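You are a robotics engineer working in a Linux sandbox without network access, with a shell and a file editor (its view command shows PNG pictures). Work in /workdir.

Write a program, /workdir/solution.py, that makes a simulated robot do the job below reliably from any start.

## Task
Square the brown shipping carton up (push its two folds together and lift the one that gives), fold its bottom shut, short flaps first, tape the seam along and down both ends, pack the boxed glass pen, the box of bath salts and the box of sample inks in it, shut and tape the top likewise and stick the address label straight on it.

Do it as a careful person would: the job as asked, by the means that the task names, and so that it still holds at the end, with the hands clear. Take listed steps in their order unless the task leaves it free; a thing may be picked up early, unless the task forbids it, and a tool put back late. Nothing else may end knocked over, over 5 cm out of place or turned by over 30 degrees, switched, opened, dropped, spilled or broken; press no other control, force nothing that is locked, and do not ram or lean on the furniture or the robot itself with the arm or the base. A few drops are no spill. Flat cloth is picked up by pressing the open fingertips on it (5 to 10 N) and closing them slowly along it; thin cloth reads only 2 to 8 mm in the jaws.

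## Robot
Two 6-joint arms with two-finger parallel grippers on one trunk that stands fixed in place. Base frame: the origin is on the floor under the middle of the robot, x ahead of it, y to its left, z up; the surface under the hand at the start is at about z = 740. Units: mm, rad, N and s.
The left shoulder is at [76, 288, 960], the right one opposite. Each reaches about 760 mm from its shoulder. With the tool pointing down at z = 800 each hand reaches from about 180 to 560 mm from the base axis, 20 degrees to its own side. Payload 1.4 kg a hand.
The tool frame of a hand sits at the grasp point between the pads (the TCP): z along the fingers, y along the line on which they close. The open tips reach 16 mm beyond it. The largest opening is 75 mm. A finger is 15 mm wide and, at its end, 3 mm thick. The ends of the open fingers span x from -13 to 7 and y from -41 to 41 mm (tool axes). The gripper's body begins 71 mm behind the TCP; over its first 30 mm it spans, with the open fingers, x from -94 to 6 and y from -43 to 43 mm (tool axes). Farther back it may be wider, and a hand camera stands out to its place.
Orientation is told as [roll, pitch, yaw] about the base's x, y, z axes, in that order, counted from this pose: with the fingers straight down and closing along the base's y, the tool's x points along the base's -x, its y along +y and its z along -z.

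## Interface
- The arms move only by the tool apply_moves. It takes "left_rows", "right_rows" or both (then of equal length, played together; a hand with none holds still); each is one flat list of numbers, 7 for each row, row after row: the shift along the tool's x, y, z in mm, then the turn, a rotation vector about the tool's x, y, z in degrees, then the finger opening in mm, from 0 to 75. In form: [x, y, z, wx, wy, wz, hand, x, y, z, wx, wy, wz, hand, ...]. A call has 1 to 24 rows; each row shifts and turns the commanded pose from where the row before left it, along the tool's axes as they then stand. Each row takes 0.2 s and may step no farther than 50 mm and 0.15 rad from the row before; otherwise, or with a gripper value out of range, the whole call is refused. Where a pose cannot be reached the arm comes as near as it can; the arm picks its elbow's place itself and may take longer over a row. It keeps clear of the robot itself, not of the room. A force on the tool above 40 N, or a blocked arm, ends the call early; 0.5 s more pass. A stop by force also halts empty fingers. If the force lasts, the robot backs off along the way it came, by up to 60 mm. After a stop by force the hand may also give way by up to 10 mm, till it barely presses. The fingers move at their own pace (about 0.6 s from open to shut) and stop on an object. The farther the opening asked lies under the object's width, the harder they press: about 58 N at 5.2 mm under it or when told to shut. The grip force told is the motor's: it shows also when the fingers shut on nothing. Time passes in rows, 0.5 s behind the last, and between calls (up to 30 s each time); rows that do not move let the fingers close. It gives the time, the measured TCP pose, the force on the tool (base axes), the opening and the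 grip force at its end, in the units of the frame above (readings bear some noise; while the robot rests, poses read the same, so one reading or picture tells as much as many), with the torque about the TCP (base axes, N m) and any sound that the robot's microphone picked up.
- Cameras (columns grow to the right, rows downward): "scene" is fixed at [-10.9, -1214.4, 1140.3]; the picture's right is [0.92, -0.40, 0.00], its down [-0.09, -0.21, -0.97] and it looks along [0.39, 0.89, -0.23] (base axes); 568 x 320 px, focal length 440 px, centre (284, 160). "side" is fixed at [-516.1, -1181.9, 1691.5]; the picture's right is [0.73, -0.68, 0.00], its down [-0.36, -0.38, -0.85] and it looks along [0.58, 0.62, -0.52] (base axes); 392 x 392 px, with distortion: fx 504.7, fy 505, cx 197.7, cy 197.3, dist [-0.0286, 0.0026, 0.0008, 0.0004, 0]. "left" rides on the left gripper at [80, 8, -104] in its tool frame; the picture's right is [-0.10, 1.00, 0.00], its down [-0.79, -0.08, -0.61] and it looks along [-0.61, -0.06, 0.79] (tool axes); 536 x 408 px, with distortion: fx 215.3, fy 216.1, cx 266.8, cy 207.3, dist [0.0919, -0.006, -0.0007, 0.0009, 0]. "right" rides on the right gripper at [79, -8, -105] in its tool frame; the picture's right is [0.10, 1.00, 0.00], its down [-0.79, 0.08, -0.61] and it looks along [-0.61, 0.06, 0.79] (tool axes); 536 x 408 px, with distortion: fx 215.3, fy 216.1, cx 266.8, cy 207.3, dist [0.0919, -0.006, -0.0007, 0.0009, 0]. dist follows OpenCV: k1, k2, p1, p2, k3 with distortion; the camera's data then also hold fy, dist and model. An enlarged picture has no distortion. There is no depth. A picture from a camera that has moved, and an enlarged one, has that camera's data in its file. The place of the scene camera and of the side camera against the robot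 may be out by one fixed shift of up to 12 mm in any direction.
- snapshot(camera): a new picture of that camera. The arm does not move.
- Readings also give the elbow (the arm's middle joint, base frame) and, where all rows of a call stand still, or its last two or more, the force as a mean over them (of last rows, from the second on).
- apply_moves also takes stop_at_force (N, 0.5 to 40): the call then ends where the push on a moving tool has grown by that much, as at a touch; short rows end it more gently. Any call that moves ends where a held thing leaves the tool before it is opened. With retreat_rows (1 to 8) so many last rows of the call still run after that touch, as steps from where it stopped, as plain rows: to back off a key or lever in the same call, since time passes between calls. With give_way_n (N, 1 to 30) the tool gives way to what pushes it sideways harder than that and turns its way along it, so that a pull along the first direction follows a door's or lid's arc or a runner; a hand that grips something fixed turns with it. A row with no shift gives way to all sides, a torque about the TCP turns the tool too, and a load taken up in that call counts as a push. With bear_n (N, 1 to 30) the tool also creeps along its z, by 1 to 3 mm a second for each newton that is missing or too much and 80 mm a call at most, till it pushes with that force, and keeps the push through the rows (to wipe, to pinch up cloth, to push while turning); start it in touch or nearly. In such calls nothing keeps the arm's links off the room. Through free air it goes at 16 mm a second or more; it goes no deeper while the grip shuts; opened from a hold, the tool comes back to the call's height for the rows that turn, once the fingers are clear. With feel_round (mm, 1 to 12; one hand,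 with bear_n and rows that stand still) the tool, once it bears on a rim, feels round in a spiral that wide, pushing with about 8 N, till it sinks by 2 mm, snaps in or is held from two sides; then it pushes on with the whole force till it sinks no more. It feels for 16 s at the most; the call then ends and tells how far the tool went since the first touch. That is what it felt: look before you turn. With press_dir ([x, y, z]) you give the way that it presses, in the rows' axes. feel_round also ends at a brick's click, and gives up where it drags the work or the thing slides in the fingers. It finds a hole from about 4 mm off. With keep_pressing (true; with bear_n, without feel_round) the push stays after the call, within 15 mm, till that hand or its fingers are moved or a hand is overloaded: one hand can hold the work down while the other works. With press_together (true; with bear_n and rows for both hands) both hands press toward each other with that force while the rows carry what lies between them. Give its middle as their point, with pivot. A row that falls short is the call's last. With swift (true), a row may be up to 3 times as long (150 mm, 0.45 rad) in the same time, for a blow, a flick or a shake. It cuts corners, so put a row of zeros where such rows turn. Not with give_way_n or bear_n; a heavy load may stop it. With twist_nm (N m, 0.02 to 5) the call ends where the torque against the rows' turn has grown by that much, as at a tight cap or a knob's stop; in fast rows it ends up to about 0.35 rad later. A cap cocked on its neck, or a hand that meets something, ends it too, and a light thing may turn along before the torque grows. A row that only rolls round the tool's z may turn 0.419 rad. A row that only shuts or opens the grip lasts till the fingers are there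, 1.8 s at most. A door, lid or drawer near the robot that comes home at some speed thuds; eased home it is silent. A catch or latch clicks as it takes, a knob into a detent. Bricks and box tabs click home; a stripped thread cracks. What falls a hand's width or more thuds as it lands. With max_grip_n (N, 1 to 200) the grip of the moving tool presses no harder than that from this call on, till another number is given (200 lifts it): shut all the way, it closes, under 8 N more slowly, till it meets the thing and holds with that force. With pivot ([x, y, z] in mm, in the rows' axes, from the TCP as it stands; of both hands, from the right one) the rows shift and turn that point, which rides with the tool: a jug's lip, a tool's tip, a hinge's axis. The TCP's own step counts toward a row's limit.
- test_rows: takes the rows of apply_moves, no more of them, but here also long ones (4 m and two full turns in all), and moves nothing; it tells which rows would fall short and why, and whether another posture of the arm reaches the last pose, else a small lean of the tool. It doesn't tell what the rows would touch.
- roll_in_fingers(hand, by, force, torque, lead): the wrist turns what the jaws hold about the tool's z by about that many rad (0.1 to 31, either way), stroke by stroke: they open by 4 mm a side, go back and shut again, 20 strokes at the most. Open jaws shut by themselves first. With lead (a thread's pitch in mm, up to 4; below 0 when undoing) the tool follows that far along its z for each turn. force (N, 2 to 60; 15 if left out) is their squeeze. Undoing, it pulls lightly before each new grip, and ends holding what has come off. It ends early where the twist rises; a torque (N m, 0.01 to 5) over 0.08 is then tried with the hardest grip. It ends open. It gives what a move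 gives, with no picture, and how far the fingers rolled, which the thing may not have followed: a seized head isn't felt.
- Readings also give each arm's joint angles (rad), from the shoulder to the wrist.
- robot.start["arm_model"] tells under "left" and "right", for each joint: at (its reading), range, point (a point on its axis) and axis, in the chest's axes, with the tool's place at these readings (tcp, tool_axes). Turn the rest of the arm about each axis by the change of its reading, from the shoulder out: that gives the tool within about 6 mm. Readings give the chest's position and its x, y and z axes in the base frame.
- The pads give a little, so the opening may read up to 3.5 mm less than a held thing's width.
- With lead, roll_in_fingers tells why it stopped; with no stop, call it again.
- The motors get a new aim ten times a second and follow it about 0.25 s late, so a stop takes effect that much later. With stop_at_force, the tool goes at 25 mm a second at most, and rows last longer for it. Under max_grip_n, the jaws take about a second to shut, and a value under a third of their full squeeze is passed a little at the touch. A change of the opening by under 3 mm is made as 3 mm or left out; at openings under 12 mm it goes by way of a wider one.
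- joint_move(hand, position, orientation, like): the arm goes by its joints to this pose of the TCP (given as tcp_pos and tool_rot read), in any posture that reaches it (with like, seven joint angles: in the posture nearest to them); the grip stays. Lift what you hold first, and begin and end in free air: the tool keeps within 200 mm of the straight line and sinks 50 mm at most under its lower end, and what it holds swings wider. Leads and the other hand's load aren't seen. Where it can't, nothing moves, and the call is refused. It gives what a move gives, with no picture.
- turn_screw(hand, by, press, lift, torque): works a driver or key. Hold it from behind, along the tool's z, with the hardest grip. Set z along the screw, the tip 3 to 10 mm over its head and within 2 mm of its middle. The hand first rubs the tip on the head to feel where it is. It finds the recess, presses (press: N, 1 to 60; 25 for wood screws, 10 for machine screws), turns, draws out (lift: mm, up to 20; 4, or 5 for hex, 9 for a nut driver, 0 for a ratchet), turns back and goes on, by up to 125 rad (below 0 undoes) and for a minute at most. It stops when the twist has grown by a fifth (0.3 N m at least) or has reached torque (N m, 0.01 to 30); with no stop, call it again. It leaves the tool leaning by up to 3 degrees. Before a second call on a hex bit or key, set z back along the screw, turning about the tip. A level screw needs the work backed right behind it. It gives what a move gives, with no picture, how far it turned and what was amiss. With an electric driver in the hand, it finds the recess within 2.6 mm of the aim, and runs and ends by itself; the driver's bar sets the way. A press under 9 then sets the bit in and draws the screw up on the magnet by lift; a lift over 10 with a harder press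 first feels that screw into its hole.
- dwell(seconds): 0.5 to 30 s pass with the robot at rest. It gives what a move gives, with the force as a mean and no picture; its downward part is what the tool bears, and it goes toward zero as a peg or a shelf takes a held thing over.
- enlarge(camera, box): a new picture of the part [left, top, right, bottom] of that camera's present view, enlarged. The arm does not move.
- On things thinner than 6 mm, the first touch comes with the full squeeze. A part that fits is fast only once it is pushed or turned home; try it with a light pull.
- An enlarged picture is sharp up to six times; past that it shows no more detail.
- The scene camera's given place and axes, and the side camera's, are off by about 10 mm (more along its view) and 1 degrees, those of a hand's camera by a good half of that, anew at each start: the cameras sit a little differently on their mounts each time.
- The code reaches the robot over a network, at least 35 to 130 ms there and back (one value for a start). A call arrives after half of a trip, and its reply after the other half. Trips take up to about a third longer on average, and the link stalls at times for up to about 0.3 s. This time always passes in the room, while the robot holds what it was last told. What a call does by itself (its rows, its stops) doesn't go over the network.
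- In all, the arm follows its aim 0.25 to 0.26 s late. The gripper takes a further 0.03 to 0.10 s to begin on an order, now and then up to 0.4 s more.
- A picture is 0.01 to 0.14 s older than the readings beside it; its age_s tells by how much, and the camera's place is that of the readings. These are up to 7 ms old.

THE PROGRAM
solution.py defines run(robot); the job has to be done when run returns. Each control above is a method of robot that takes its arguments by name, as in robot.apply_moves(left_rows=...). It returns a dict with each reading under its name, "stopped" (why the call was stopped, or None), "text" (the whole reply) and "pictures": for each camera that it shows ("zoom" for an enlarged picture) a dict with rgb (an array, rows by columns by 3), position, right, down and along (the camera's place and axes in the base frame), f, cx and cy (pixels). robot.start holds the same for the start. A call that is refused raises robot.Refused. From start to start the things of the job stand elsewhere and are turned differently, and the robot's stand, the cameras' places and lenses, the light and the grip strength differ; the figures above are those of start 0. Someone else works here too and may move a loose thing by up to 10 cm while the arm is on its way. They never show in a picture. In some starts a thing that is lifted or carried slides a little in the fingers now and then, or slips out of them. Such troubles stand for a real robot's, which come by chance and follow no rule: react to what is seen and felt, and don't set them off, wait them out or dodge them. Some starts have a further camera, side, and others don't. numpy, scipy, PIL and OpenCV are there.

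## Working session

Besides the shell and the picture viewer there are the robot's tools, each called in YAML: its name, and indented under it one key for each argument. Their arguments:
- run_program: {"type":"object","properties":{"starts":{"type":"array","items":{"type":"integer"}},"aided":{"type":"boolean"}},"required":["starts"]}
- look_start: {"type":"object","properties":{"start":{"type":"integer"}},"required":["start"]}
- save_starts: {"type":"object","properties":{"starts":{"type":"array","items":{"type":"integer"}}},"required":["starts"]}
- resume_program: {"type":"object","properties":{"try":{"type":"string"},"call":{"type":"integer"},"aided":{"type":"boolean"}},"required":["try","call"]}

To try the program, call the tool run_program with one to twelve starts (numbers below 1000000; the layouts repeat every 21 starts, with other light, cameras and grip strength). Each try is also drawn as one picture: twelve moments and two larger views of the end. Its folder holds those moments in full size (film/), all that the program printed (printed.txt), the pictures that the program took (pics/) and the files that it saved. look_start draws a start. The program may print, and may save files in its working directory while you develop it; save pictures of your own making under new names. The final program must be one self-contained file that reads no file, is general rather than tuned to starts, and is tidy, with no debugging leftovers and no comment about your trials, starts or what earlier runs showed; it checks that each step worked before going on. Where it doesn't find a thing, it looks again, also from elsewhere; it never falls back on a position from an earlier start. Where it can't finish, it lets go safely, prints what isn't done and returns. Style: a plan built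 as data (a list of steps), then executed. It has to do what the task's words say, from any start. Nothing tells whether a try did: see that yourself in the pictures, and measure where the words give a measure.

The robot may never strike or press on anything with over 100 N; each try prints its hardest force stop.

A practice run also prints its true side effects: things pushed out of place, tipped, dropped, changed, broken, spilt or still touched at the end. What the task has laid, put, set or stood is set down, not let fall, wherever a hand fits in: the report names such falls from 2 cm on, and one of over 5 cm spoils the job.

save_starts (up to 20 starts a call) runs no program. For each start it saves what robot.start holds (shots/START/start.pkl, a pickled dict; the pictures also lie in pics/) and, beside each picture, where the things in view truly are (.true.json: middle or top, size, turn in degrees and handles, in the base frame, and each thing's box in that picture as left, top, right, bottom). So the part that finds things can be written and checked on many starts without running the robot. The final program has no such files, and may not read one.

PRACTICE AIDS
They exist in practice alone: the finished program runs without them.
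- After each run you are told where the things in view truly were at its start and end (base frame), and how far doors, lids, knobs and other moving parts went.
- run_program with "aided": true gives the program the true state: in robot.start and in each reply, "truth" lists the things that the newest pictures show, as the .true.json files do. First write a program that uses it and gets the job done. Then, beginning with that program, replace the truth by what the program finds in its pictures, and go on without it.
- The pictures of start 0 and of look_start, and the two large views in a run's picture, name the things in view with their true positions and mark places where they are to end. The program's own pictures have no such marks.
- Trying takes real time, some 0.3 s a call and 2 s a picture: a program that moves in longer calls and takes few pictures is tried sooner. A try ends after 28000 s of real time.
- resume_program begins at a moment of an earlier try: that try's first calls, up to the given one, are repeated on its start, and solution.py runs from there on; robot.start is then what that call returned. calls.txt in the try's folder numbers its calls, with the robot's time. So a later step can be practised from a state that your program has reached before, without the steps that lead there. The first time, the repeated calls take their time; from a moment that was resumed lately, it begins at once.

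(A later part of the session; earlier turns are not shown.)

```bash
cd /workdir && cat src/handling.py
```

```text
# ----------------------------------------------------------------------------------------------------------------------
# Handling the carton with the fingertips
# ----------------------------------------------------------------------------------------------------------------------


def downward_turns(count, rolls):
    """Orientations of a tool, spread evenly from straight down to a little above level."""
    k = np.arange(count) + 0.5
    heights, bearings = -1 + 1.15 * k / count, k * np.pi * (3 - np.sqrt(5))
    ways = np.column_stack([np.sqrt(1 - heights ** 2) * np.cos(bearings), np.sqrt(1 - heights ** 2) * np.sin(bearings), heights])
    return np.array([axes(way, Z) @ rot(Z, roll) for way in ways for roll in np.arange(rolls) * 360 / rolls])


COARSE_TURNS, FINE_TURNS = downward_turns(90, 16), downward_turns(220, 16)
RISE = 20                                                         # how far over their middles the upright carton's walls are clamped
STEEPEST = 13                                                     # fingertips that point down farther slide on an upright wall
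LEVEL_TURNS = np.array([axes(rot(Z, swing) @ rot(X, -pitch) @ Y, Z) @ rot(Z, roll)
                        for pitch in (8, STEEPEST) for swing in range(-44, 17, 4) for roll in range(0, 360, 20)])
TABLE_TOP = Box(pose(), [0, -2000, 0], [2000, 2000, TABLE])


def touching(point, normal, turns):
    """For each orientation, the tool's pose with which the fingertips touch a surface at this point."""
    depth = (-(normal @ turns) @ TIP_CORNERS.T).max(axis=-1)
    return poses_of(point + depth[..., None] * normal - turns @ TIP, turns)


def fingertip_layers(points, normals, lean, weight=1.0, turns=FINE_TURNS, steady=True):
    """The poses with which closed fingertips may touch each of these points, leaning by so much at most, and their costs.

    A steady hand keeps its orientation."""
    leans = np.degrees(np.arccos(-normals @ turns[:, :, 2].T))
    allowed = leans < lean
    useful = allowed.all(axis=0) if steady else allowed.any(axis=0)
    return dict(layers=[touching(point, normal, turns[useful]) for point, normal in zip(points, normals)],
                costs=np.where(allowed, weight * (leans / 60) ** 2, np.inf)[:, useful], links=steady or None)


def paired_turns(rolls, leans):
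    """Orientations with which both open fingertips touch a face that looks along y, and which may follow which."""
    turns = np.array([rot(Y, roll) @ axes(-Y, X) @ rot(Y, lean) for roll in rolls for lean in leans])
    roll, lean = np.divmod(np.arange(len(turns)), len(leans))
    return turns, (roll[:, None] == roll) & (np.abs(lean[:, None] - lean) <= 2), np.tile(leans, len(rolls))


Carry = namedtuple("Carry", "ways grips pushes end")
Bend = namedtuple("Bend", "ways bed phases")
Press = namedtuple("Press", "ways stages tracks pushes braces", defaults=[{}])
Fold = namedtuple("Fold", "press wall_of angles")
Creasing = namedtuple("Creasing", "last place radii moments")
Touch = namedtuple("Touch", "tip tilt force opening", defaults=[0 * Z, 0])
Hold = namedtuple("Hold", "corner left right")
Phase = namedtuple("Phase", "holds settle wait", defaults=[False, 0])

DRAGS = [(lean, [x, y, 9], [190, -y, 12.5]) for lean in (30, 40) for x, y in ((-40, 0), (-80, 0), (-80, -40), (-80, 40))]
SET = 0.6                                                         # the share of a bend that a crease keeps
CREASINGS = {SHORT_WALLS: Creasing(148, 0, ([0, 90, 148], [62, 56, 38]), ([17, 60, 90, 150], [350, 370, 260, 170])),
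             LONG_WALLS: Creasing(90, -20, ([0, 90], [60, 54]), ([14, 25, 55, 70, 90], [350, 430, 430, 340, 260]))}


def row_at(rows, place):
    """What lies at a place between rows."""
    k = min(int(place), len(rows) - 2)
    return (k + 1 - place) * np.array(rows[k]) + (place - k) * np.array(rows[k + 1])


def stroke(creasing, start):
    """Rows of a flap's angle, the fingertips' distance from its crease and their force, for folding it on from an angle."""
    angles = np.linspace(start, creasing.last, 2 + int((creasing.last - start) / 18))
    radii, moments = np.interp(angles, *creasing.radii), np.interp(angles, *creasing.moments)
    return np.column_stack([angles, radii, moments * np.minimum((angles - start) / (15 + 0.4 * start), 1) / radii])


def at_folds(corner, share=1.0, left_off=(0, 0, 0), right_off=(0, 0, 0)):
    """The left fingertips on the table at the left fold, and the right ones pushing the right fold toward them."""
    sine, cosine, beyond = np.sin(np.radians(corner)), np.cos(np.radians(corner)), max(corner - 90, 0)
    fold = np.array([LENGTH / 2 + WIDTH * cosine + BOARD * sine + 5 - beyond / 15, 0, WIDTH * sine - 3.2 + beyond / 10])
    force = share * np.interp(corner, [5, 8, 12, 20, 30, 45, 60, 90], [24, 22, 19, 14, 10, 7, 5, 4])
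    push, down = force * unit(fold + LENGTH / 2 * X), (2 + 0.15 * force) * (not np.any(left_off))
    return Hold(corner, Touch(np.add([-117, 0, 1], left_off), np.interp(corner, [60, 100], [45, 57]), push * [1, 1, 0] - down * Z),
                Touch(fold + right_off, np.interp(corner, [0, 30, 80, 110], [0, -10, -10, 8]), -push))


def astride(corner, along=0.0, down=0.0, right_off=(0, 0, 0), left_off=(0, 0, 0), opening=32):
    """The right fingers astride the raised fold, one on the upper wall and one on the right wall; the left ones at the left fold."""
    tilt, slope = np.interp(corner, [104, 136], [-30, -10]), np.radians(max(corner, 60))
    half = rot(Y, -tilt) @ X * opening / 2
    fold = LENGTH / 2 * X + rot(Y, -corner) @ X * WIDTH + BOARD * np.array([1 / np.tan(slope / 2), 0, 2])
    on_wall = fold + 2 * half[2] * np.array([1 / np.tan(slope), 0, 1])
    return Hold(corner, at_folds(max(corner, 100), 0.7, left_off).left,
                Touch(on_wall - half + right_off, tilt, np.array([-along, 0, -down]), opening))


ASIDE = (-115, 0, 170)


def raising(corner):
    """The phases that push the two folds together until the walls lean past upright, and let them spring back."""
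    def beyond(*angles):
        return [at_folds(max(angle, corner)) for angle in angles]
    return [Phase([at_folds(corner, 0, (-18, 0, 40), (15, 0, 48)), at_folds(corner, 0, (-7, 0, 0.5), (10, 0, 0))], settle=True),
            Phase([at_folds(corner, 0)] + beyond(2, 5, 8, 13)),
            Phase(beyond(19, 24, 30, 42, 54)),
            Phase(beyond(66, 78, 90, 100, 108, 116), wait=12),
            Phase([at_folds(104, 0), at_folds(90, 0), at_folds(76, 0), at_folds(62, 0, (-12, 0, 3), (12, 0, 0)),
                   at_folds(62, 0, (-24, 0, 45), (17, 0, 50))])]


def overbending(corner, wait=15):
    """The phases that take the walls from their resting angle to their stop, from where they spring back square."""
    return [Phase([astride(corner, right_off=(12, 0, 34)), astride(corner, right_off=(11, 0, 6))], settle=True),
            Phase([astride(corner, 0, 1, (9, 0, 0)), astride(corner, 1, 1.5), astride((corner + 90) / 2, 3, 2.5), astride(90, 3.5, 3),
                   astride(102, 3.5, 4), astride(114, 1, 7.5)]),
            Phase([astride(114, 0.5, 7.5, left_off=off) for off in ((-26, 0, 10), (-62, 0, 60), ASIDE)]),
            Phase([astride(angle, 0, 7, left_off=ASIDE) for angle in (121, 128, 136)], wait=wait),
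            Phase([astride(angle, 0, down, (4, 0, 0), ASIDE) for angle, down in ((125, 4), (114, 3), (102, 2), (90, 1))]
                  + [astride(90, 0, 0, off, ASIDE) for off in ((10, 0, 6), (14, 0, 36))])]


class Handling:
    """What the two hands do with the carton."""

    def __init__(self, rig):
        self.rig, self.carton, self.guesses, self.bent = rig, None, [], []

    def place_carton(self, carton):
        self.carton = carton
        self.rig.obstacles["carton"] = carton.boxes()

    def expect(self, carton, *alternatives, bent=()):
        """Notes what the carton should be like after the next action, what else it may be like, and which flaps are bent."""
        self.guesses, self.bent = [carton, self.carton, *alternatives], bent

    def has_room(self, stages, margin=3.0):
        """Whether the carton keeps clear of all other things in these stages."""
        points = np.vstack([box.skeleton() for stage in stages for box in stage.boxes()])
        points = np.vstack([points] + [points * [1, 1, 0] + Z * (TABLE + height) for height in (15, 74)])
        return all(box.distance(points).min() > margin - self.rig.squeeze for box in self.rig.besides("carton"))

    def go_to(self, ways, grips=None):
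        """Takes the hands through free air to where their ways begin."""
        self.rig.fingers(grips or dict.fromkeys(ways, 0))
        self.rig.gather({arm: way.qs[0] for arm, way in ways.items()})
        self.rig.settle(*ways, within=1.2)
        self.note("arrived")

    def plan_touches(self, tracks, stages, leans, away=((20, 0), (20, 0)), **limits):
        """Ways for the closed fingertips along rows of points and normals, leaning by so much at most.

        They begin and end away from the surface: off it and above it by the first of these pairs, and by the others in turn."""
        rows = [0, *range(len(stages)), *[-1] * (len(away) - 1)]
        offs, heights = np.array([away[0], *[(0, 0)] * len(stages), *away[1:]]).T
        wishes, touched = {}, [[TABLE_TOP, *stages[row].boxes()] for row in rows]
        for arm, track in tracks.items():
            points, normals = np.array(track)[rows].swapaxes(0, 1)
            points = points + offs[:, None] * normals + np.outer(heights, Z)
            lean = np.broadcast_to(leans[arm], len(stages))[rows, None]
            wishes[arm] = dict(**fingertip_layers(points, normals, lean, **limits), grip=0, ignore=("carton", "table"), room=4, touched=touched)
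        return self.rig.plan_both(wishes)

    def plan_slide(self, carton, goal):
        """How two fingertips drag the flat carton to another site, or None."""
        stages = [carton] + [carton.copy(frame) for frame in line([carton.frame, goal.frame], 40, 8)]
        for lean, *spots in DRAGS if self.has_room(stages[2:] + stages[-1:]) else ():
            tracks = {arm: np.array([apply(bed_of(stage), spot) for stage in stages]) for arm, spot in zip(self.rig.arms, spots)}
            ways = self.plan_touches({arm: [(point, Z) for point in track] for arm, track in tracks.items()}, stages, dict.fromkeys(tracks, lean))
            if ways:
                return Carry(ways, None, {arm: unit(track[-1] - track[0] + 1e-6) for arm, track in tracks.items()}, stages[-1])
        return None

    def slide(self, plan):
        rig, ways = self.rig, plan.ways
        self.expect(plan.end)
        self.go_to(ways)
        rig.straight({arm: way.poses[[1, 1]] for arm, way in ways.items()}, {arm: [0 * Z, -5 * Z] for arm in ways}, rows=3)
        rig.straight({arm: way.poses[2:-1] for arm, way in ways.items()}, {arm: 1.7 * plan.pushes[arm] - 5 * Z for arm in ways}, step=10)
        self.place_carton(plan.end)
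        rig.straight({arm: way.poses[-2:] for arm, way in ways.items()}, rows=3)

    def plan_bending(self, carton, phases):
        """How both hands' closed fingertips go through the holds of these phases on the lying carton, or None."""
        def hand(touch, pitch):
            turned = bed[:3, :3] @ rot(X, pitch) @ axes(rot(Y, -touch.tilt) @ -Z, -Y)
            return pose(apply(bed, touch.tip) - turned @ TIP, turned)
        bed, holds, pitches = bed_of(carton), [hold for phase in phases for hold in phase.holds], np.arange(-24, 49, 12)
        stages = [lying_carton(bed, hold.corner) for hold in holds]
        ways = self.has_room(stages[::2]) and self.rig.plan_both({
            arm: dict(layers=[[hand(getattr(hold, arm.name), pitch) for pitch in pitches] for hold in holds], costs=(pitches / 40) ** 2,
                      links=np.abs(pitches[:, None] - pitches) <= 12, grip=getattr(holds[0], arm.name).opening, ignore=("carton", "table"), room=2,
                      touched=[[TABLE_TOP, *stage.boxes()] for stage in stages])
            for arm in self.rig.arms})
        return Bend(ways, bed, phases) if ways else None

    def bend(self, plan):
        """Takes the fingertips through the phases, and checks that the carton keeps up with them."""
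        rig, (ways, bed, phases), done = self.rig, plan, 0
        self.expect(*(lying_carton(bed, corner) for corner in (phases[-1].holds[-1].corner + 3, 78, 48, 32, 16)))
        self.go_to(ways, {arm: getattr(phases[0].holds[0], arm.name).opening for arm in ways})
        for phase in phases:
            part, done = slice(done, done + len(phase.holds)), done + len(phase.holds)
            thrusts = {arm: [bed[:3, :3] @ getattr(hold, arm.name).force for hold in phase.holds] for arm in ways}
            rig.straight({arm: way.poses[part] for arm, way in ways.items()}, thrusts, rows=4)
            self.place_carton(lying_carton(bed, phase.holds[-1].corner))
            self.note("bent", phase.holds[-1].corner)
            if phase.settle:
                rig.settle(rig.right, within=0.6)
            if max(gap(arm.tool, arm.target)[0] for arm in ways) > 28:
                raise Trouble("the fingertips have slipped off the carton")
            if phase.wait:
                rig.call("dwell", seconds=phase.wait)

    def plan_tumble(self, carton, goal):
        """How the hands lift the carton between its short walls, turn it about its long axis and set it down, or None.

        The left hand's open fingertips turn it; it pivots on the closed fingertips of the right."""
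        rig = self.rig
        frames = [carton.copy(frame).rested().frame for frame in line([carton.frame, goal.frame], 70, 15)]
        frames = [carton.frame] * 2 + [shifted(frame, 20 * Z) for frame in [carton.frame] + frames] + frames[-1:] * 2
        stages = [carton.copy(frame) for frame in frames]
        spot = np.array([0, BOARD / 2, RISE * (TOP in (carton.up, goal.up))])
        faces = {arm: np.array([stage.wall(carton.short_wall(arm.side)) for stage in stages]) @ pose(spot) for arm in rig.arms}
        for face in faces.values():
            face[[0, -1]] = face[[0, -1]] @ pose(22 * Y)
        turns, links, leans = paired_turns(np.arange(0, 360, 15), np.arange(-21, 29, 7))
        drives = faces[rig.left][:, None] @ touching(0 * Y, Y, turns)
        on_wall = spot[2] + 41 * np.abs(turns[:, 2, 1]) < HEIGHT / 2 - 10
        costs = np.where(on_wall & (-drives[..., 2, 2] <= np.sin(np.radians(STEEPEST))), (leans / 25) ** 2, np.inf)
        pivots = fingertip_layers(faces[rig.right][:, :3, 3], faces[rig.right][:, :3, 1], 36, 3, LEVEL_TURNS)
        scene = dict(ignore=("carton",), touched=[stage.boxes() for stage in stages])
        ways = self.has_room(stages[2:-1]) and rig.plan_both({rig.left: dict(layers=drives, costs=costs, links=links, grip=75, **scene),
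                                                              rig.right: dict(**pivots, grip=0, **scene)})
        pushes = {arm: -face[:, :3, 1] for arm, face in faces.items()}
        return Carry(ways, {rig.left: 75, rig.right: 0}, pushes, stages[-1]) if ways else None

    def tumble(self, plan, force=9.0):
        rig, (ways, grips, pushes, end) = self.rig, plan
        self.expect(end, self.carton.at(end.site))
        self.go_to(ways, grips)
        rig.straight({arm: shifted(way.poses[1], 2 * pushes[arm][1]) for arm, way in ways.items()}, rows=5)
        rig.straight({arm: way.poses[1] for arm, way in ways.items()}, {arm: force * pushes[arm][1] for arm in ways}, rows=4)
        self.note("clamped")
        rig.straight({arm: way.poses[2:-1] for arm, way in ways.items()}, {arm: force * pushes[arm][2:-1] for arm in ways}, step=12, degrees=3)
        self.note("carried")
        self.place_carton(end)
        rig.straight({arm: way.poses[-2:] for arm, way in ways.items()}, rows=4)

    def bear(self, plan, places, extras, share=1.0):
        """Takes the fingertips to places on their ways, counted in stages, with a share of their pushes and of some extra ones."""
        goals, forces = {}, {}
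        for arm, place in places.items():
            k, poses = min(int(place), len(plan.stages) - 2), plan.ways[arm].poses
            goals[arm] = blend(poses[k + 1], poses[k + 2], place - k)
            forces[arm] = share * (row_at(plan.pushes[arm], place) - extras[arm] * row_at(plan.tracks[arm], place)[1])
        self.rig.straight(goals, forces, rows=2)

    def work_along(self, plan, parts, within, hold=0):
        """Takes the fingertips through the stages in so many steps each, pushing on the card as hard as it takes to keep within so
        many mm of their ways. Gives the place that they have got to and their extra pushes."""
        self.go_to(plan.ways)
        extras, last = dict.fromkeys(plan.ways, 0.0), len(plan.stages) - 1
        for place in [*np.linspace(0, last, int(last * parts) + 1), *[last] * hold]:
            bracing = [arm for arm, since in plan.braces.items() if place > since]
            extras.update(dict.fromkeys(bracing, 0.0))
            inward = {arm: -unit(row_at(plan.tracks[arm], place)[1]) for arm in extras if arm not in bracing}
            for _ in range(4):
                self.bear(plan, dict.fromkeys(extras, place), extras)
                lags = {arm: arm.lag() @ way for arm, way in inward.items()}
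                extras.update({arm: np.clip(extras[arm] + 0.6 * lag * arm.stiffness(inward[arm]), -5, 9) for arm, lag in lags.items()})
                worst = max(map(abs, lags.values()))
                self.note("borne", place, *(arm.thrust for arm in self.rig.arms))
                if worst < within * (0.5 if place == last else 1):
                    break
            if worst > 12:
                return place - 0.01, extras
            if place == last and hold:
                self.rig.call("dwell", seconds=2)
        return last, extras

    def pull_up(self, arms):
        """Takes hands that have lost their way on the carton straight up from where they are."""
        self.rig.straight({arm: arm.tool for arm in arms}, rows=2)
        for arm, _ in product(arms, range(3)):
            with suppress(Trouble):
                self.rig.straight({arm: shifted(arm.target, 25 * Z - 6 * unit((arm.target[:3, 3] - arm.chain.points[0]) * [1, 1, 0]))})

    def plan_push(self, carton, goal):
        """How two fingertips push the standing carton toward another site, or None.

        They slide on its walls. So they either shove it crosswise by a long wall, or move it lengthwise and turn it by its short walls;
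        where these are out of reach, they turn it by its long walls."""
        turning, arms = goal.site[2] - carton.site[2], self.rig.arms
        midway = seam_of(carton.at((carton.site + goal.site) / 2))
        lengthwise, crosswise, _ = (goal.site - carton.site) * [1, 1, 0] @ midway[:3, :3]
        normal, lever = -np.sign(crosswise) * Y, np.clip(140 * turning / (abs(lengthwise) + 1), -45, 45)
        shove = (abs(crosswise) / 6, crosswise * midway[:3, 1] + np.clip(turning, -abs(crosswise) / 2, abs(crosswise) / 2) * Z,
                 {arm: ((WIDTH / 2 + BOARD) * normal - 70 * arm.side * X, normal) for arm in arms})
        twirl = (max(abs(lengthwise) / 6, abs(turning) / 3), lengthwise * midway[:3, 0] + turning * Z,
                 {arm: (-arm.side * ((LENGTH / 2 + BOARD) * X + lever * Y), -arm.side * X) for arm in arms})
        leftward = np.sign(seam_of(carton)[1, 1]) * Y
        swing = (min(abs(turning) / 15, 1), np.clip(turning, -30, 30) * Z,
                 {arm: (arm.side * ((WIDTH / 2 + BOARD) * leftward + 60 * np.sign(turning) * np.cross(Z, leftward)), arm.side * leftward) for arm in arms})
        for need, move, touches in sorted([shove, twirl, swing], key=lambda choice: -choice[0]):
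            stages = [carton] + [carton.copy(frame) for frame in line([carton.frame, carton.at(carton.site + move).frame], 30, 12)]
            tracks = {arm: [(apply(seam, point - 42 * Z), seam[:3, :3] @ normal) for seam in map(seam_of, stages)] for arm, (point, normal) in touches.items()}
            ways = need >= 1 and self.has_room(stages[1:]) and self.plan_touches(
                tracks, stages, dict.fromkeys(arms, 70), [(20, 0), (16, 0), (30, 130)], weight=2, turns=COARSE_TURNS, steady=False)
            if ways:
                return Press(ways, stages, tracks, dict.fromkeys(arms, np.zeros((len(stages), 3))))
        return None

    def push(self, plan):
        self.expect(plan.stages[-1])
        place, _ = self.work_along(plan, 2, 4)
        self.note("pushed")
        self.rig.obstacles["carton"] = self.carton.boxes() + plan.stages[-1].boxes()
        if place < len(plan.stages) - 1:
            self.pull_up(plan.ways)
        else:
            self.rig.straight({arm: way.poses[-2:] for arm, way in plan.ways.items()})

    def plan_folding(self, carton, walls):
        """How the closed fingertips fold the upper flaps of the short or the long walls, or None.

        The short flaps are folded together. Of the long ones, the first is folded while the other hand holds the carton low on the
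        second flap, and the second while the first is held down."""
        end, arms, creasing = carton.up, self.rig.arms, CREASINGS[walls]
        wall_of = {arm: carton.short_wall(arm.side) if walls == SHORT_WALLS else carton.long_wall(arm.side) for arm in arms}
        starts = {arm: min(carton.flaps[wall, end], 80) for arm, wall in wall_of.items()}
        strokes = {arm: stroke(creasing, min(starts.values()) if walls == SHORT_WALLS else starts[arm]) for arm in arms}
        angles, tracks, pushes, braces, leans = {}, {}, {}, {}, dict.fromkeys(arms, 80)
        if walls == LONG_WALLS:
            second, leader = sorted(arms, key=lambda arm: starts[arm] - 8 * arm.side)
            holding = [[starts[second] + 1.4 * push, 34, push] for push in strokes[leader][:, 2] * np.cos(np.radians(strokes[leader][:, 0]))]
            holding[-1], count = [starts[second] - 12, 40, 0], len(strokes[second]) + 1
            braces[leader], leans[leader] = len(holding) - 1, [80] * len(holding) + [36] * count
            strokes = {leader: np.vstack([strokes[leader], [[90, 54, 14]] * count]),
                       second: np.vstack([holding, [starts[second] - 8, 60, 0], strokes[second]])}
        for arm in arms:
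            faces = np.array([carton.flap(wall_of[arm], end, angle) for angle in strokes[arm][:, 0]])
            tracks[arm] = [(apply(face, [creasing.place * arm.side, BOARD / 2, radius]), face[:3, 1]) for face, radius in zip(faces, strokes[arm][:, 1])]
            angles[arm], pushes[arm] = strokes[arm][:, 0], -faces[:, :3, 1] * strokes[arm][:, 2:]
        for arm, since in braces.items():
            pushes[arm][since:] -= pushes[self.rig.other(arm)][since:] * [1, 1, 0]
        stages = [carton.folded([wall_of[arms[0]]], end, ours).folded([wall_of[arms[1]]], end, theirs) for ours, theirs in zip(*angles.values())]
        ways = self.plan_touches(tracks, stages, leans, [(14, 0), (0, 0)], weight=4, turns=COARSE_TURNS, steady=False)
        return ways and Fold(Press(ways, stages, tracks, pushes, braces), wall_of, angles)

    def fold(self, plan, hold=3):
        """Folds flaps step by step, holds them for their creases to set, and lets them spring back. Tells whether they went all the way."""
        (press, wall_of, angles), carton = plan, self.carton
        flaps = [(wall, carton.up) for wall in wall_of.values()]
        self.expect(carton, bent=flaps)
        place, extras = self.work_along(press, 2.3, 6, hold)
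        self.note("folded", place)
        places, backs = np.linspace(0, place, 200), {}
        for arm, wall in wall_of.items():
            passed = np.interp(places, range(len(press.stages)), angles[arm])
            resting = max(SET * passed[-1], carton.flaps[wall, carton.up])
            backs[arm] = [max(places[passed <= angle], default=0) for angle in np.linspace(passed[-1], resting - 6, 5)[1:]]
            carton = carton.folded([wall], carton.up, resting)
        self.expect(carton, bent=flaps)
        if place < len(press.stages) - 1:
            self.pull_up(press.ways)
            return False
        for k, share in enumerate((0.6, 0.3, 0.1, 0)):
            self.bear(press, {arm: back[k] for arm, back in backs.items()}, extras, share)
        self.place_carton(carton)
        self.rig.straight({arm: shifted(arm.target, 22 * unit(0.7 * Z + row_at(press.tracks[arm], back[-1])[1])) for arm, back in backs.items()})
        return True
```

```bash
cd /workdir && cat dev/aid.py && cat build.sh && cat exp/x.py && ls tools
```

```text
# ---- development: logging, checkpoints, truth as a safety net ----
RESUME=None; STOP_AFTER=None; AID=True; JOB=None; PEEK=False
TK={'pen':'pen','bath salts':'bath_salts','inks':'sample_inks','tape gun':'red_tape_gun','label':'address_label'}
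def carton_of(t):
    if 'c' in t: return flat(*t['c']['centre'][:2],t['c']['yaw'])
    w=t.get('c_back_wall') or t['c_right_wall']; yaw=heading(-np.array(w['axis']))-90
    T=flat(*w['pivot'][:2],yaw); return T@pose([-265 if 'c_back_wall' in t else -115,0,0])
def aided(): return bool(TAP.truth) and not globals().get('DRY') and hasattr(JOB,'G')
def tframe(th,like=None):
    t=TAP.truth.get(TK[th.name])
    if t is None: return None
    f=JOB.G@pose(t['centre'],rot(Z,t['yaw']+90*(th.name=='label')))
    if like is not None and th.name!='tape gun' and f[:3,0]@like[:3,0]<0: f=nudged(f,[0,0,180])
    return f
def brief(c): return f"{c.site.round(1).tolist()} up{c.frame[2,2]:.2f} c{c.corner:.1f} "+' '.join(str([int(round(c.flaps[w,e])) for w in WALLS]).replace(' ','') for e in (-1,1))
def _note(self,tag,*more):
    if globals().get('DRY'): return
    rig=JOB.rig; t=TAP.truth.get('address_label')
    log('  .',tag,*[np.round(np.array(m,float),1).tolist() for m in more],*[f"{a.name[0]}{apply(a.tool,TIP)-apply(a.target,TIP)}" for a in rig.arms],'|',brief(truth_carton(G=JOB.G)) if aided() else '',
        *([t['centre'],t['yaw'],t['tilt'],t['foot_top_z']] if t and isinstance(self,Labelling) else []))
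    if PEEK and tag in ('arrived','label taken','laid','pinned','dabbed','lowered'):
        for a in rig.arms: rig.look(a)
for _c in (Handling,Taping,Packing,Labelling,Job): _c.note=_note
def record(kind,**d):
    os.makedirs('cases',exist_ok=True); dump(dict(kind=kind,G=getattr(JOB,'G',None),truth=TAP.truth,others={k:v for k,v in JOB.rig.obstacles.items()},table=JOB.sight.table,**d),f'cases/{TAP.n:04d}_{kind}.pkl')
def wrap_method(cls,name):
    def deco(f):
        real=getattr(cls,name); setattr(cls,name,lambda self,*a,**k: f(real,self,*a,**k))
    return deco
@wrap_method(Sight,'measure')
def _(real,self,guesses,flaps=()):
    n=len(LOOKS); t0=time.process_time()
    try: c=real(self,guesses,flaps)
    except Trouble: c=None
    t=truth_carton(G=JOB.G) if aided() else None
    record('carton',looks=LOOKS[n:],guesses=guesses,flaps=flaps,found=c,true=t)
    log('  seen',c and brief(c),f'cpu{time.process_time()-t0:.0f}')
    if t is not None:
        ok=c is not None and c.up==t.up and np.abs(c.site-t.site).max()<8 and abs(c.corner-t.corner)<4 and max(abs(c.flaps[k]-t.flaps[k]) for k in t.flaps)<8
        log('  true',brief(t),'' if ok else 'BAD')
        if c is None and AID and t.misfit<3: log('  AID'); c=t.at(t.site) if abs(t.frame[2,2]-t.up)<.02 else t
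    if c is None: raise Trouble('the carton is not found')
    return c
def _against_truth(self,thing,what):
    f=tframe(thing,thing.frame) if aided() else None
    if f is None: return log('  '+what,thing.name,thing.frame[:2,3],round(heading(thing.frame[:,0])))
    d=inv(f)@thing.frame; bad=np.linalg.norm(d[:2,3])>9 or abs(heading(d[:,0]))>6
    log('  '+what,thing.name,thing.frame[:2,3],round(heading(thing.frame[:,0])),'err',d[:3,3],round(heading(d[:,0]),1),'tilt',TAP.truth[TK[thing.name]]['tilt'],'BAD'*int(bad))
@wrap_method(Sight,'search')
def _(real,self,thing,pictures=()):
    n=len(LOOKS); before=thing.frame
    try: real(self,thing,pictures)
    except Trouble:
        log('  search FAILED',thing.name)
        if not (aided() and AID): raise
        f=tframe(thing); self.place(thing,thing.lying(*f[:2,3],heading(f[:,0])))
    record('search',looks=[p.n for p in pictures]+LOOKS[n:],name=thing.name,before=before,found=thing.frame); _against_truth(self,thing,'search')
@wrap_method(Sight,'relook')
def _(real,self,arm,thing):
    n=len(LOOKS); before=thing.frame; r=real(self,arm,thing)
    record('relook',looks=LOOKS[n:n+1],name=thing.name,before=before,found=thing.frame); _against_truth(self,thing,f'relook {int(r)}'); return r
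@wrap_method(Sight,'grasp_of')
def _(real,self,arm,thing):
    n=len(LOOKS); g=real(self,arm,thing); old=thing.grasp if thing.seen_grasp is None else thing.seen_grasp; record('grasp',looks=LOOKS[n:],name=thing.name,before=old,found=g)
    t=TAP.truth.get(TK[thing.name]) if aided() else None; d=None if g is None else inv(g)@old
    log('  grasp0' if thing.seen_grasp is None else '  grasp',thing.name,*(['unseen'] if g is None else [d[:3,3],np.degrees(logm(d[:3,:3]))]),'w',arm.width,*(['true-old',apply(JOB.G,t['centre'])-(arm.tool@inv(thing.grasp))[:3,3],t['tilt']] if t else []))
    return g
@wrap_method(Sight,'taped')
def _(real,self,carton):
    n=len(LOOKS); r=real(self,carton); record('taped',looks=LOOKS[n:],carton=carton,found=r); log('  taped',r); return r
@wrap_method(Sight,'inside')
def _(real,self,arm,thing,carton):
    n=len(LOOKS); r=real(self,arm,thing,carton); record('inside',looks=LOOKS[n:],carton=carton,name=thing.name,before=thing.frame,found=r)
    f=tframe(thing) if aided() else None
    if f is None: log('  inside',thing.name,r); return r
    d=inv(floor_of(truth_carton(G=JOB.G)))@f; log('  inside',thing.name,r,d[:3,3],round(wrap(heading(d[:,0]),180)),TAP.truth[TK[thing.name]]['tilt'])
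    return r
@wrap_method(Job,'survey')
def _(real,self):
    self.G=self.calibration.carton@inv(carton_of(TAP.truth)) if TAP.truth else np.eye(4)
    log('  calib',self.calibration.place,*[a.errors[:11] for a in self.rig.arms]); real(self)
    log('  table',self.sight.table[:2,3],round(heading(self.sight.table[:,0]),1),'board',self.rig.obstacles['room'][0].frame[:2,3])
@wrap_method(Job,'choose_sites')
def _(real,self):
    real(self); log('  sites',{k:v.tolist() for k,v in self.sites.items()},self.slants,{k:v.tolist() for k,v in self.stands.items()},self.landings[TOP])
@wrap_method(Job,'labelled')
def _(real,self):
    r=real(self)
    if self.label_laid: log('  labelled',r,TAP.truth.get('address_label'))
    return r
_print0=print
def print(*a,**k):
    e=sys.exc_info()[1]
    if 'file' not in k and 'TAP' in globals(): log('PRINT',*a,*(['@','>'.join(f.name for f in traceback.extract_tb(e.__traceback__)[1:])] if e else []))
    if 'file' not in k and e is not None and not isinstance(e,Trouble) and sys._getframe(1).f_code.co_name=='work': raise e
    _print0(*a,**k)
_work0=work
BEGUN=[None]; PATIENCE=520
@wrap_method(Rig,'call')
def _(real,self,*a,**k):
    r=real(self,*a,**k); BEGUN[0]=BEGUN[0] or TAP.time
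    if TAP.time-BEGUN[0]>PATIENCE: log('IMPATIENT'); raise StopIteration
    return r
def work(job,step):
    k=(PLAN+TIDYING).index(step); log('STEP',k,step.name); BEGUN[:]=[TAP.time or None]; t0=time.process_time(); ok=_work0(job,step)
    log('  end',ok,f'cpu{time.process_time()-t0:.0f}'); job.next=k+1
    if k>=2: job.calibration.views=[]
    if ok and k>=2 and not globals().get('DRY'): checkpoint(job,f's{k+1}')
    if (not ok and STOP_ON_FAIL) or k==STOP_AFTER: raise StopIteration
    return ok
STOP_ON_FAIL=True
_run0=run; _Job0=Job.__init__
def run(robot):
    global JOB
    job=begin(robot,RESUME)
    for steps in (PLAN,TIDYING): steps[:]=[s._replace(do=getattr(Job,s.do.__name__),done=getattr(Job,s.done.__name__)) for s in steps]
    def init(self,robot):
        global JOB
        JOB=self
        if job: self.slants={}; self.stands={}; self.landings={}; self.attempt=0; vars(self).update(vars(job)); vars(self.carrying).setdefault('lost',[])
        else: _Job0(self,robot)
    Job.__init__=init
    if job:
        _w=globals()['work']; globals()['work']=lambda j,s: (PLAN+TIDYING).index(s)<job.next or _w(j,s)
    try: _run0(TAP)
    except StopIteration: print('stopped after step',JOB.next-1)
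    except Exception: print(traceback.format_exc()[-900:])
#!/bin/bash
# build.sh [extra files...]: sources + harness + extras -> solution.py ; no extras = final program
cd /workdir
python3 - "$@" <<'P'
import sys,re
parts=[open('src/'+f).read().strip('\n') for f in open('src/ORDER').read().split()]
if len(sys.argv)>1: parts+=[open(f).read().strip('\n') for f in ['dev/harness.py']+sys.argv[1:]]
s='\n\n\n'.join(parts)+'\n'
if len(sys.argv)==1: s=re.sub(r'\n *self\.note\(.*','',s)
compile(s,'solution.py','exec'); open(__import__('os').environ.get('OUT','solution.py'),'w').write(s)
P
RESUME='076_start6/ck_0241*'; STOP_AFTER=13
calib1.py
calib2.py
ck.py
data.py
dr.sh
dry.py
finger.npy
finger.py
flapcases.py
held.py
jl.py
lg.sh
lib.py
log.sh
looks.py
maps.py
mont.py
sites.py
stiff.py
sub.py
tapemap.py
truths.py
```

```bash
cd /workdir && sed -n '/^class Chain/,$p' src/kin.py && cat src/arm.py
```

```text
class Chain:
    """The kinematics of a six-joint arm, in the base frame."""

    def __init__(self, q0, points, spins, tool, low, high):
        self.q0, self.points, self.spins, self.tool, self.low, self.high = q0, points, spins, tool, low, high
        self.k1 = np.array([skew(a) for a in spins])
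        self.k2 = self.k1 @ self.k1

    def motions(self, qs):
        """For rows of joint angles, how each link has moved from the model's posture."""
        d = (np.atleast_2d(qs) - self.q0)[..., None, None]
        r = np.eye(3) + np.sin(d) * self.k1 + (1 - np.cos(d)) * self.k2
        t = np.zeros(r.shape[:2] + (4, 4))
        t[..., :3, :3], t[..., 3, 3] = r, 1
        t[..., :3, 3] = self.points - (r @ self.points[..., None])[..., 0]
        for j in range(1, 6):
            t[:, j] = t[:, j - 1] @ t[:, j]
        return t

    def forward(self, q):
        return self.motions(q)[0, 5] @ self.tool

    def jacobians(self, qs):
        links = self.motions(qs)
        tools = links[:, 5] @ self.tool
        x, y, z = np.moveaxis((links[..., :3, :3] @ self.spins[..., None])[..., 0], -1, 0)
        reach = tools[:, None, :3, 3] - (links[..., :3, :3] @ self.points[..., None])[..., 0] - links[..., :3, 3]
        u, v, w = np.moveaxis(reach, -1, 0)
        return tools, np.stack([y * w - z * v, z * u - x * w, x * v - y * u, x, y, z], axis=1)

    def inverse(self, goals):
        """The joint angles for many poses, and how far they keep from their limits (below 0: out of reach)."""
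        p, s = self.points, self.spins
        motion = np.reshape(goals, (-1, 4, 4)) @ inv(self.tool)
        wrist = p[5] + s[5] * np.dot(p[4] - p[5], s[5])
        place = motion[:, :3, :3] @ wrist + motion[:, :3, 3] - p[0]
        swing = angle_about(s[0], wrist - p[0], place)
        back = spun(s[0], -swing)
        place, spin = (back @ place[..., None])[..., 0] + p[0], back @ motion[:, :3, :3]
        way, hand = spin @ s[5], np.sign(np.cross(s[4], s[5]) @ s[1])
        bend = np.arcsin(np.clip(hand * way @ s[1], -1, 1)) - np.arcsin(hand * s[5] @ s[1])
        pitch = angle_about(s[1], s[5], way)
        roll = angle_about(s[5], s[4], spun(s[4], -bend) @ spun(s[1], -pitch) @ spin @ s[4])
        span = place - spun(s[1], pitch) @ (wrist - p[3]) - p[1]
        upper, lower = p[2] - p[1], p[3] - p[2]
        cosine = ((span ** 2).sum(axis=1) - upper @ upper - lower @ lower) / 2 / np.sqrt((upper @ upper) * (lower @ lower))
        crook = angle_about(s[1], upper, lower)
        elbow = np.sign(crook) * np.arccos(np.clip(cosine, -1, 1)) - crook
        lift = angle_about(s[1], upper + spun(s[1], elbow) @ lower, span)
        qs = self.q0 + np.column_stack([swing, lift, elbow * np.sign(s[2] @ s[1]),
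                                        (pitch - lift - elbow) * np.sign(s[3] @ s[1]), bend, roll])
        qs = wrap(qs, 2 * np.pi)
        return qs, np.minimum(qs - self.low, self.high - qs).min(axis=1)
# ----------------------------------------------------------------------------------------------------------------------
# The arms
# ----------------------------------------------------------------------------------------------------------------------

HANDS = ("left", "right")
JOINTS = [0, 1, 3, 4, 5, 6]
STIFFNESS = np.array([80.0, 80, 80, 10, 10, 10])                  # N m per rad
FRICTION = np.radians([0.24, 0.65, 0.5, 0.4, 0.48, 0.4])          # how far a moving joint trails its aim
PLAY = np.radians([0.11, 0.045, 0.05, 0.04, 0.03, 0.07])          # how far a link trails its motor
SAG = np.radians([0, 0.045, 0, 0.3, 0.3, 0.3])                    # rad per N m
LINK_MASSES = np.array([1.4, 1.0, 0.45, 0.4, 0.9])
DRIFT = np.array([[4.3, 0, -0.75], [0, -2.0, 0], [0, 0.45, 0]])   # mm by which the tool shifts per degree of the wrist's offsets
ERROR_SPREAD = np.r_[0.5, 0.5, 0.5, 3, 3, 3, 3, 3, 4, 0.3, 0.3, 0.7, 0.7, 0.7, 0.3, 0.3, 0.3]   # joints, base, camera mount
FINGER = np.array([[-37.7, 0, -30], [-25.4, 0, -10], [-12.3, 0, 8], [-4, 0, 16], [6.2, 0.9, 16], [6.6, 2.7, 8],
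                   [6, 6.7, -12], [6.6, 11, -24], [6.6, 16.1, -36], [5.9, 22, -48]])
FINGER_BASES = (np.array([[6.1, 22.6, -56], [6, 24.2, -70], [-25, 24.4, -70]]),
                np.array([[7.9, 22.8, -56], [6.4, 24, -62], [-25, 24, -62]]))
FINGER_BALLS = np.array([[3, 1.5, 12, 4], [-3, 1.5, 12, 4], [1, 2.5, 3, 5], [-10, 2.5, 3, 5], [0, 4, -10, 6],
                         [-18, 4, -10, 6], [-2, 7, -26, 8], [-26, 6, -26, 8], [-6, 11, -42, 12], [-36, 10, -44, 12],
                         [-6, 12, -60, 12], [-32, 12, -60, 12], [-58, 12, -60, 12], [-82, 12, -62, 12]])
PALM_BALLS = np.array([[x, y, -86, 18] for x in (-78, -44, -10) for y in (-27, 0, 27)]
                      + [[-44, 0, -120, 36], [5, 0, -123, 9], [28, 0, -119, 9], [52, 0, -115, 9], [84, 0, -110, 22]])
TIP = np.array([1.0, 0, 16])
TIP_CORNERS = np.vstack([FINGER[2:6], FINGER[4:6] * [1, -1, 1]]) - TIP


def read_pose(reply, name):
    return pose(reply[name + "_tcp_pos"], Rotation.from_euler("xyz", reply[name + "_tool_rot"]).as_matrix() @ DOWN)


class Arm:
    """One arm. Its angles are those of its links; the motors read them with the errors found by calibration."""

    def __init__(self, name, start):
        self.name, self.side = name, 1 if name == "left" else -1
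        model, chest = start["arm_model"][name], pose(start["chest position"], np.array(start["chest axes"]).T)
        tool = np.array(model["tool_axes"])
        low, high = np.array(model["range"])[JOINTS].T
        self.motors = Chain(np.array(model["at"])[JOINTS], apply(chest, np.array(model["point"])[JOINTS]),
                            np.array([chest[:3, :3] @ unit(model["axis"][j]) for j in JOINTS]),
                            chest @ pose(model["tcp"], axes(tool[2], tool[0])), low, high)
        self.mount = pose([79.2, 7.7 * self.side, -104.5], axes([-0.61, -0.06 * self.side, 0.79], [-0.1 * self.side, 1, 0]))
        self.lens, self.grey = Picture(start["pictures"][name]), np.array([128.0, 126, 116])
        self.grip, self.mounted = 75.0, False
        self.adrift = False                                       # whether the robot's commanded pose may differ from the one sent
        self.unload()
        self.way = np.zeros(6)
        self.errors = np.zeros(len(ERROR_SPREAD))
        self.read(start)
        self.calibrate(self.errors)
        self.resume()

    def read(self, reply):
        self.reading = read_pose(reply, self.name)
        self.angles = np.array(reply[self.name + "_joint angles"])[JOINTS]
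        self.force = np.array(reply[self.name + "_contact_force"])
        self.width = reply[self.name + "_grip_width"]

    def unload(self):
        """The hand holds nothing. A load has balls that fill it, a weight and a middle, in the tool's frame."""
        self.held, self.weight, self.middle = np.zeros((0, 4)), 0.0, np.zeros(3)

    def has_lost_load(self):
        return self.weight > 0 and self.width < 10

    @contextmanager
    def supposing(self, **state):
        """For planning, lets the arm be in another state for a while."""
        before = {name: getattr(self, name) for name in state}
        vars(self).update(state)
        try:
            yield
        finally:
            vars(self).update(before)

    def resume(self):
        """Takes the place where the arm stands as its aim."""
        self.sent, self.goal, self.way = self.reading, self.q, np.zeros(6)
        self.relax()

    def relax(self):
        """Drops the pushes and the corrections that its aim holds."""
        self.lead, self.push, self.thrust = np.zeros(6), np.zeros(6), np.zeros(3)

    def base(self, errors):
        foot = pose(self.motors.points[0])
        return foot @ twist(np.r_[errors[6:11], 0]) @ inv(foot)

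    def calibrate(self, errors):
        if hasattr(self, "goal"):
            self.goal = self.links(self.goal - self.offset(self.goal, self.errors), errors)
        self.errors, m, base = errors, self.motors, self.base(errors)
        offset, margin = np.radians(errors[:6]), np.array([0.1, 0.1, 0.08, 0.05, 0.05, 0.06])
        self.chain = Chain(m.q0, apply(base, m.points), m.spins @ base[:3, :3].T, base @ m.tool,
                           np.maximum(m.low + np.maximum(offset, 0) + margin, [-9, -9, 0.5, -9, -9, -9]), m.high + np.minimum(offset, 0) - margin)
        self.camera = self.mount @ twist(errors[11:])
        p = self.chain.points
        crook = p[2] + 60 * unit(unit(p[2] - p[1]) + np.cross(unit(p[3] - p[2]), self.chain.spins[2]))
        links = [(1, p[1] + s * (p[2] - p[1]), 42) for s in (0, 0.25, 0.5, 0.75, 1)]
        links += [(2, crook + s * (p[3] - crook), 38) for s in np.linspace(0, 1, 6)]
        wrist = p[5] + self.chain.spins[5] * np.dot(p[4] - p[5], self.chain.spins[5])
        links += [(3, p[3], 42), (3, (p[3] + p[4]) / 2, 38), (3, wrist + 58 * unit(p[4] - wrist), 40), (4, wrist, 42)]
        self.link_of = np.array([j for j, _, _ in links])
        self.link_balls = np.array([[*centre, radius] for _, centre, radius in links])

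    def drift(self, errors):
        return errors[3:6] @ DRIFT * [1, self.side, 1]

    def offset(self, q, errors):
        """How far links at these angles stand from what their motors read."""
        jacobian = self.motors.jacobians(q)[1][0] * np.c_[[1, 1, 1, 1300, 1300, 1300]]
        return np.radians(errors[:6]) + np.linalg.solve(jacobian @ jacobian.T + 2500 * np.eye(6), np.r_[self.drift(errors), 0, 0, 0]) @ jacobian

    def links(self, bent, errors):
        q = bent + self.offset(bent, errors)
        for _ in range(2):
            q = 0.25 * q + 0.75 * (bent + self.offset(q, errors))
        return q

    def sag(self, q):
        """How far gravity bends each joint beyond its motor."""
        m = self.motors
        links = m.motions(q)[0]
        p = (links[:, :3, :3] @ m.points[..., None])[..., 0] + links[:, :3, 3]
        spins = (links[:, :3, :3] @ m.spins[..., None])[..., 0]
        middles = np.vstack([(p[1:4] + p[2:5]) / 2, p[5], apply(links[5] @ m.tool, [[-30, 0, -90], self.middle])])
        masses = np.triu(np.ones((6, 6)), -1) * np.r_[LINK_MASSES, self.weight / 9.81]
        moment = masses @ middles - masses.sum(axis=1, keepdims=True) * p
        return SAG * 9.81e-3 * (moment[:, 0] * spins[:, 1] - moment[:, 1] * spins[:, 0])

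    @property
    def bent(self):
        """The links' angles, but for the calibrated offsets."""
        return self.angles + self.sag(self.angles) - PLAY * self.way

    @property
    def q(self):
        return self.links(self.bent, self.errors)

    @property
    def tool(self):
        return self.chain.forward(self.q)

    @property
    def target(self):
        return self.chain.forward(self.goal)

    def aim(self, q):
        """The pose to command so that the links come to these angles."""
        motor = q - self.offset(q, self.errors)
        motor = motor - self.sag(motor) + (FRICTION + PLAY) * self.way + self.lead + self.push
        motor = motor + self.bend_for(q, self.weight * Z, self.middle)
        return self.motors.forward(np.clip(motor, self.motors.low + 0.01, self.motors.high - 0.01))

    def bend_for(self, q, force, at=TIP):
        """How far the joints' aims must lie ahead for a point of the tool to push with this force."""
        tools, jacobians = self.chain.jacobians(q)
        forces = np.broadcast_to(force, (len(tools), 3))
        wrenches = np.hstack([forces, np.cross(tools[:, :3, :3] @ at, forces)])
        return (wrenches[:, None] @ jacobians).reshape(np.shape(q)) * 1e-3 / STIFFNESS

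    def lag(self, at=TIP):
        """How far a point of the tool is from where it is wanted."""
        return apply(self.target, at) - apply(self.tool, at)

    def stiffness(self, way):
        """The force in N that it takes to shift the fingertips by a mm in a direction, against the give of the joints."""
        return 1e-3 / (self.bend_for(self.goal, way) ** 2 @ STIFFNESS)

    def hand_balls(self, grip=None):
        """The balls that fill the hand, those of the fingertips last."""
        finger = FINGER_BALLS[::-1] + [0, (self.grip if grip is None else grip) / 2, 0, 0]
        return np.vstack([PALM_BALLS, np.stack([finger, finger * [1, -1, 1, 1]], axis=1).reshape(-1, 4)])

    def balls(self, qs, grip=None):
        """Centres and radii of the balls that fill the arm, the hand and what it holds, for rows of angles."""
        links = self.chain.motions(qs)
        hand = moved(self.chain.tool, np.vstack([self.held, self.hand_balls(grip)]))
        frames = links[:, self.link_of]
        arm = (frames[..., :3, :3] @ self.link_balls[:, :3, None])[..., 0] + frames[..., :3, 3]
        tool = hand[:, :3] @ links[:, 5, :3, :3].transpose(0, 2, 1) + links[:, 5, None, :3, 3]
        return np.concatenate([arm, tool], axis=1), np.r_[self.link_balls[:, 3], hand[:, 3]]

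    def commanded_balls(self, qs, grip=None):
        """The balls as the robot's own guard against collisions takes them: by the motors' aims, wider, without the load."""
        if self.weight:
            qs = qs + self.bend_for(qs, self.weight * Z, self.middle)
        centres, radii = self.balls(qs - np.radians(self.errors[:6]), grip)
        links = len(self.link_balls)
        own = np.r_[:links, links + len(self.held):len(radii)]
        return centres[:, own] - self.errors[6:9] - self.drift(self.errors), radii[own] + np.where(own < links, 11, 2)

    def finger_outline(self, opening):
        """The outline of both fingers as the hand's camera sees it, in the tool's frame, dark on its right."""
        outlines = []
        for base, side in zip(FINGER_BASES, (self.side, -self.side)):
            points = (np.vstack([FINGER, base]) + [0, opening / 2, 0]) * [1, side, 1]
            outlines.append(points if side > 0 else points[::-1])
        return outlines

    def find_mount(self, picture):
        """Finds where the camera sits on the hand from the outline of the open fingers."""
        outline = apply(inv(self.mount), np.vstack([chain_of(o) for o in self.finger_outline(self.width)]))
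        darkness, picture.hidden[:] = -picture.rgb.mean(axis=2) / 70, False
        index, part = along(outline, 6)
        way = outline[index, 1] - outline[index, 0]
        points = outline[index, 0] + part[:, None] * way
        normal = (picture.project(points + 0.01 * way) - picture.project(points))[:, ::-1] * [-1, 1]
        normal *= 3 / np.linalg.norm(normal, axis=1, keepdims=True)
        shifts = np.mgrid[-14:14.1:1, -14:14.1:1, -21:21.1:1.5].reshape(3, -1).T
        pixels = picture.project((points - shifts[:, None]).reshape(-1, 3)).reshape(len(shifts), -1, 2)
        soft = cv2.GaussianBlur(darkness, (0, 0), 1)
        contrast = np.clip(sample(soft, pixels + normal) - sample(soft, pixels - normal), -0.5, 0.5).mean(axis=1)
        x = np.r_[shifts[contrast.argmax()], 0, 0, 0]
        for search, scale in ((4, 0.8), (3, 0.5), (2, 0.3)):
            edges = Edges(picture, darkness, apply(inv(twist(x)), outline), search, 0.05, spacing=3)
            x, _ = solve(lambda x: edges.residuals(apply(inv(twist(x)), outline)), x, [6, 6, 8, 0.35, 0.35, 0.35], scale=scale)
        if edges.support(apply(inv(twist(x)), outline)).sum() > 0.65 * edges.expected.sum():
            self.mount, self.mounted = self.mount @ twist(x), True
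            self.calibrate(self.errors)
        return self.mounted

    def own_mask(self, picture):
        """The pixels of the hand's camera that show the hand itself."""
        mask = np.zeros((picture.height, picture.width), np.uint8)
        corners = np.array([[x, y, z] for x in (8, -94) for y in (-46, 46) for z in (-60, -104)])
        for points in self.finger_outline(self.width) + [corners]:
            pixels = picture.project(apply(inv(self.camera), points))
            cv2.fillConvexPoly(mask, cv2.convexHull(pixels.round().astype(np.int32)), 1)
        return cv2.dilate(mask, np.ones((9, 9), np.uint8)) > 0

    def aimed(self, eyes, at, rolls, above):
        """The tool's poses that put its camera at these eyes, with a point so many degrees above the picture's middle."""
        sights = unit(at - eyes)
        rights = unit(np.cross(unit((at - self.chain.points[0]) * [1, 1, 0]) + 0.6 * Z, sights))
        turns = np.stack([rights, np.cross(sights, rights), sights], axis=-1) @ spun(Z, np.radians(rolls)) @ spun(X, -np.radians(above))
        return poses_of(eyes, turns) @ inv(self.camera)

    def follow(self, poses):
        """Joint angles along a row of poses, or None where the arm cannot follow it."""
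        qs, slack = self.chain.inverse(poses)
        return qs if slack.min() > -0.03 and np.abs(np.diff(np.vstack([self.goal, qs]), axis=0)).max() < 0.7 else None
```

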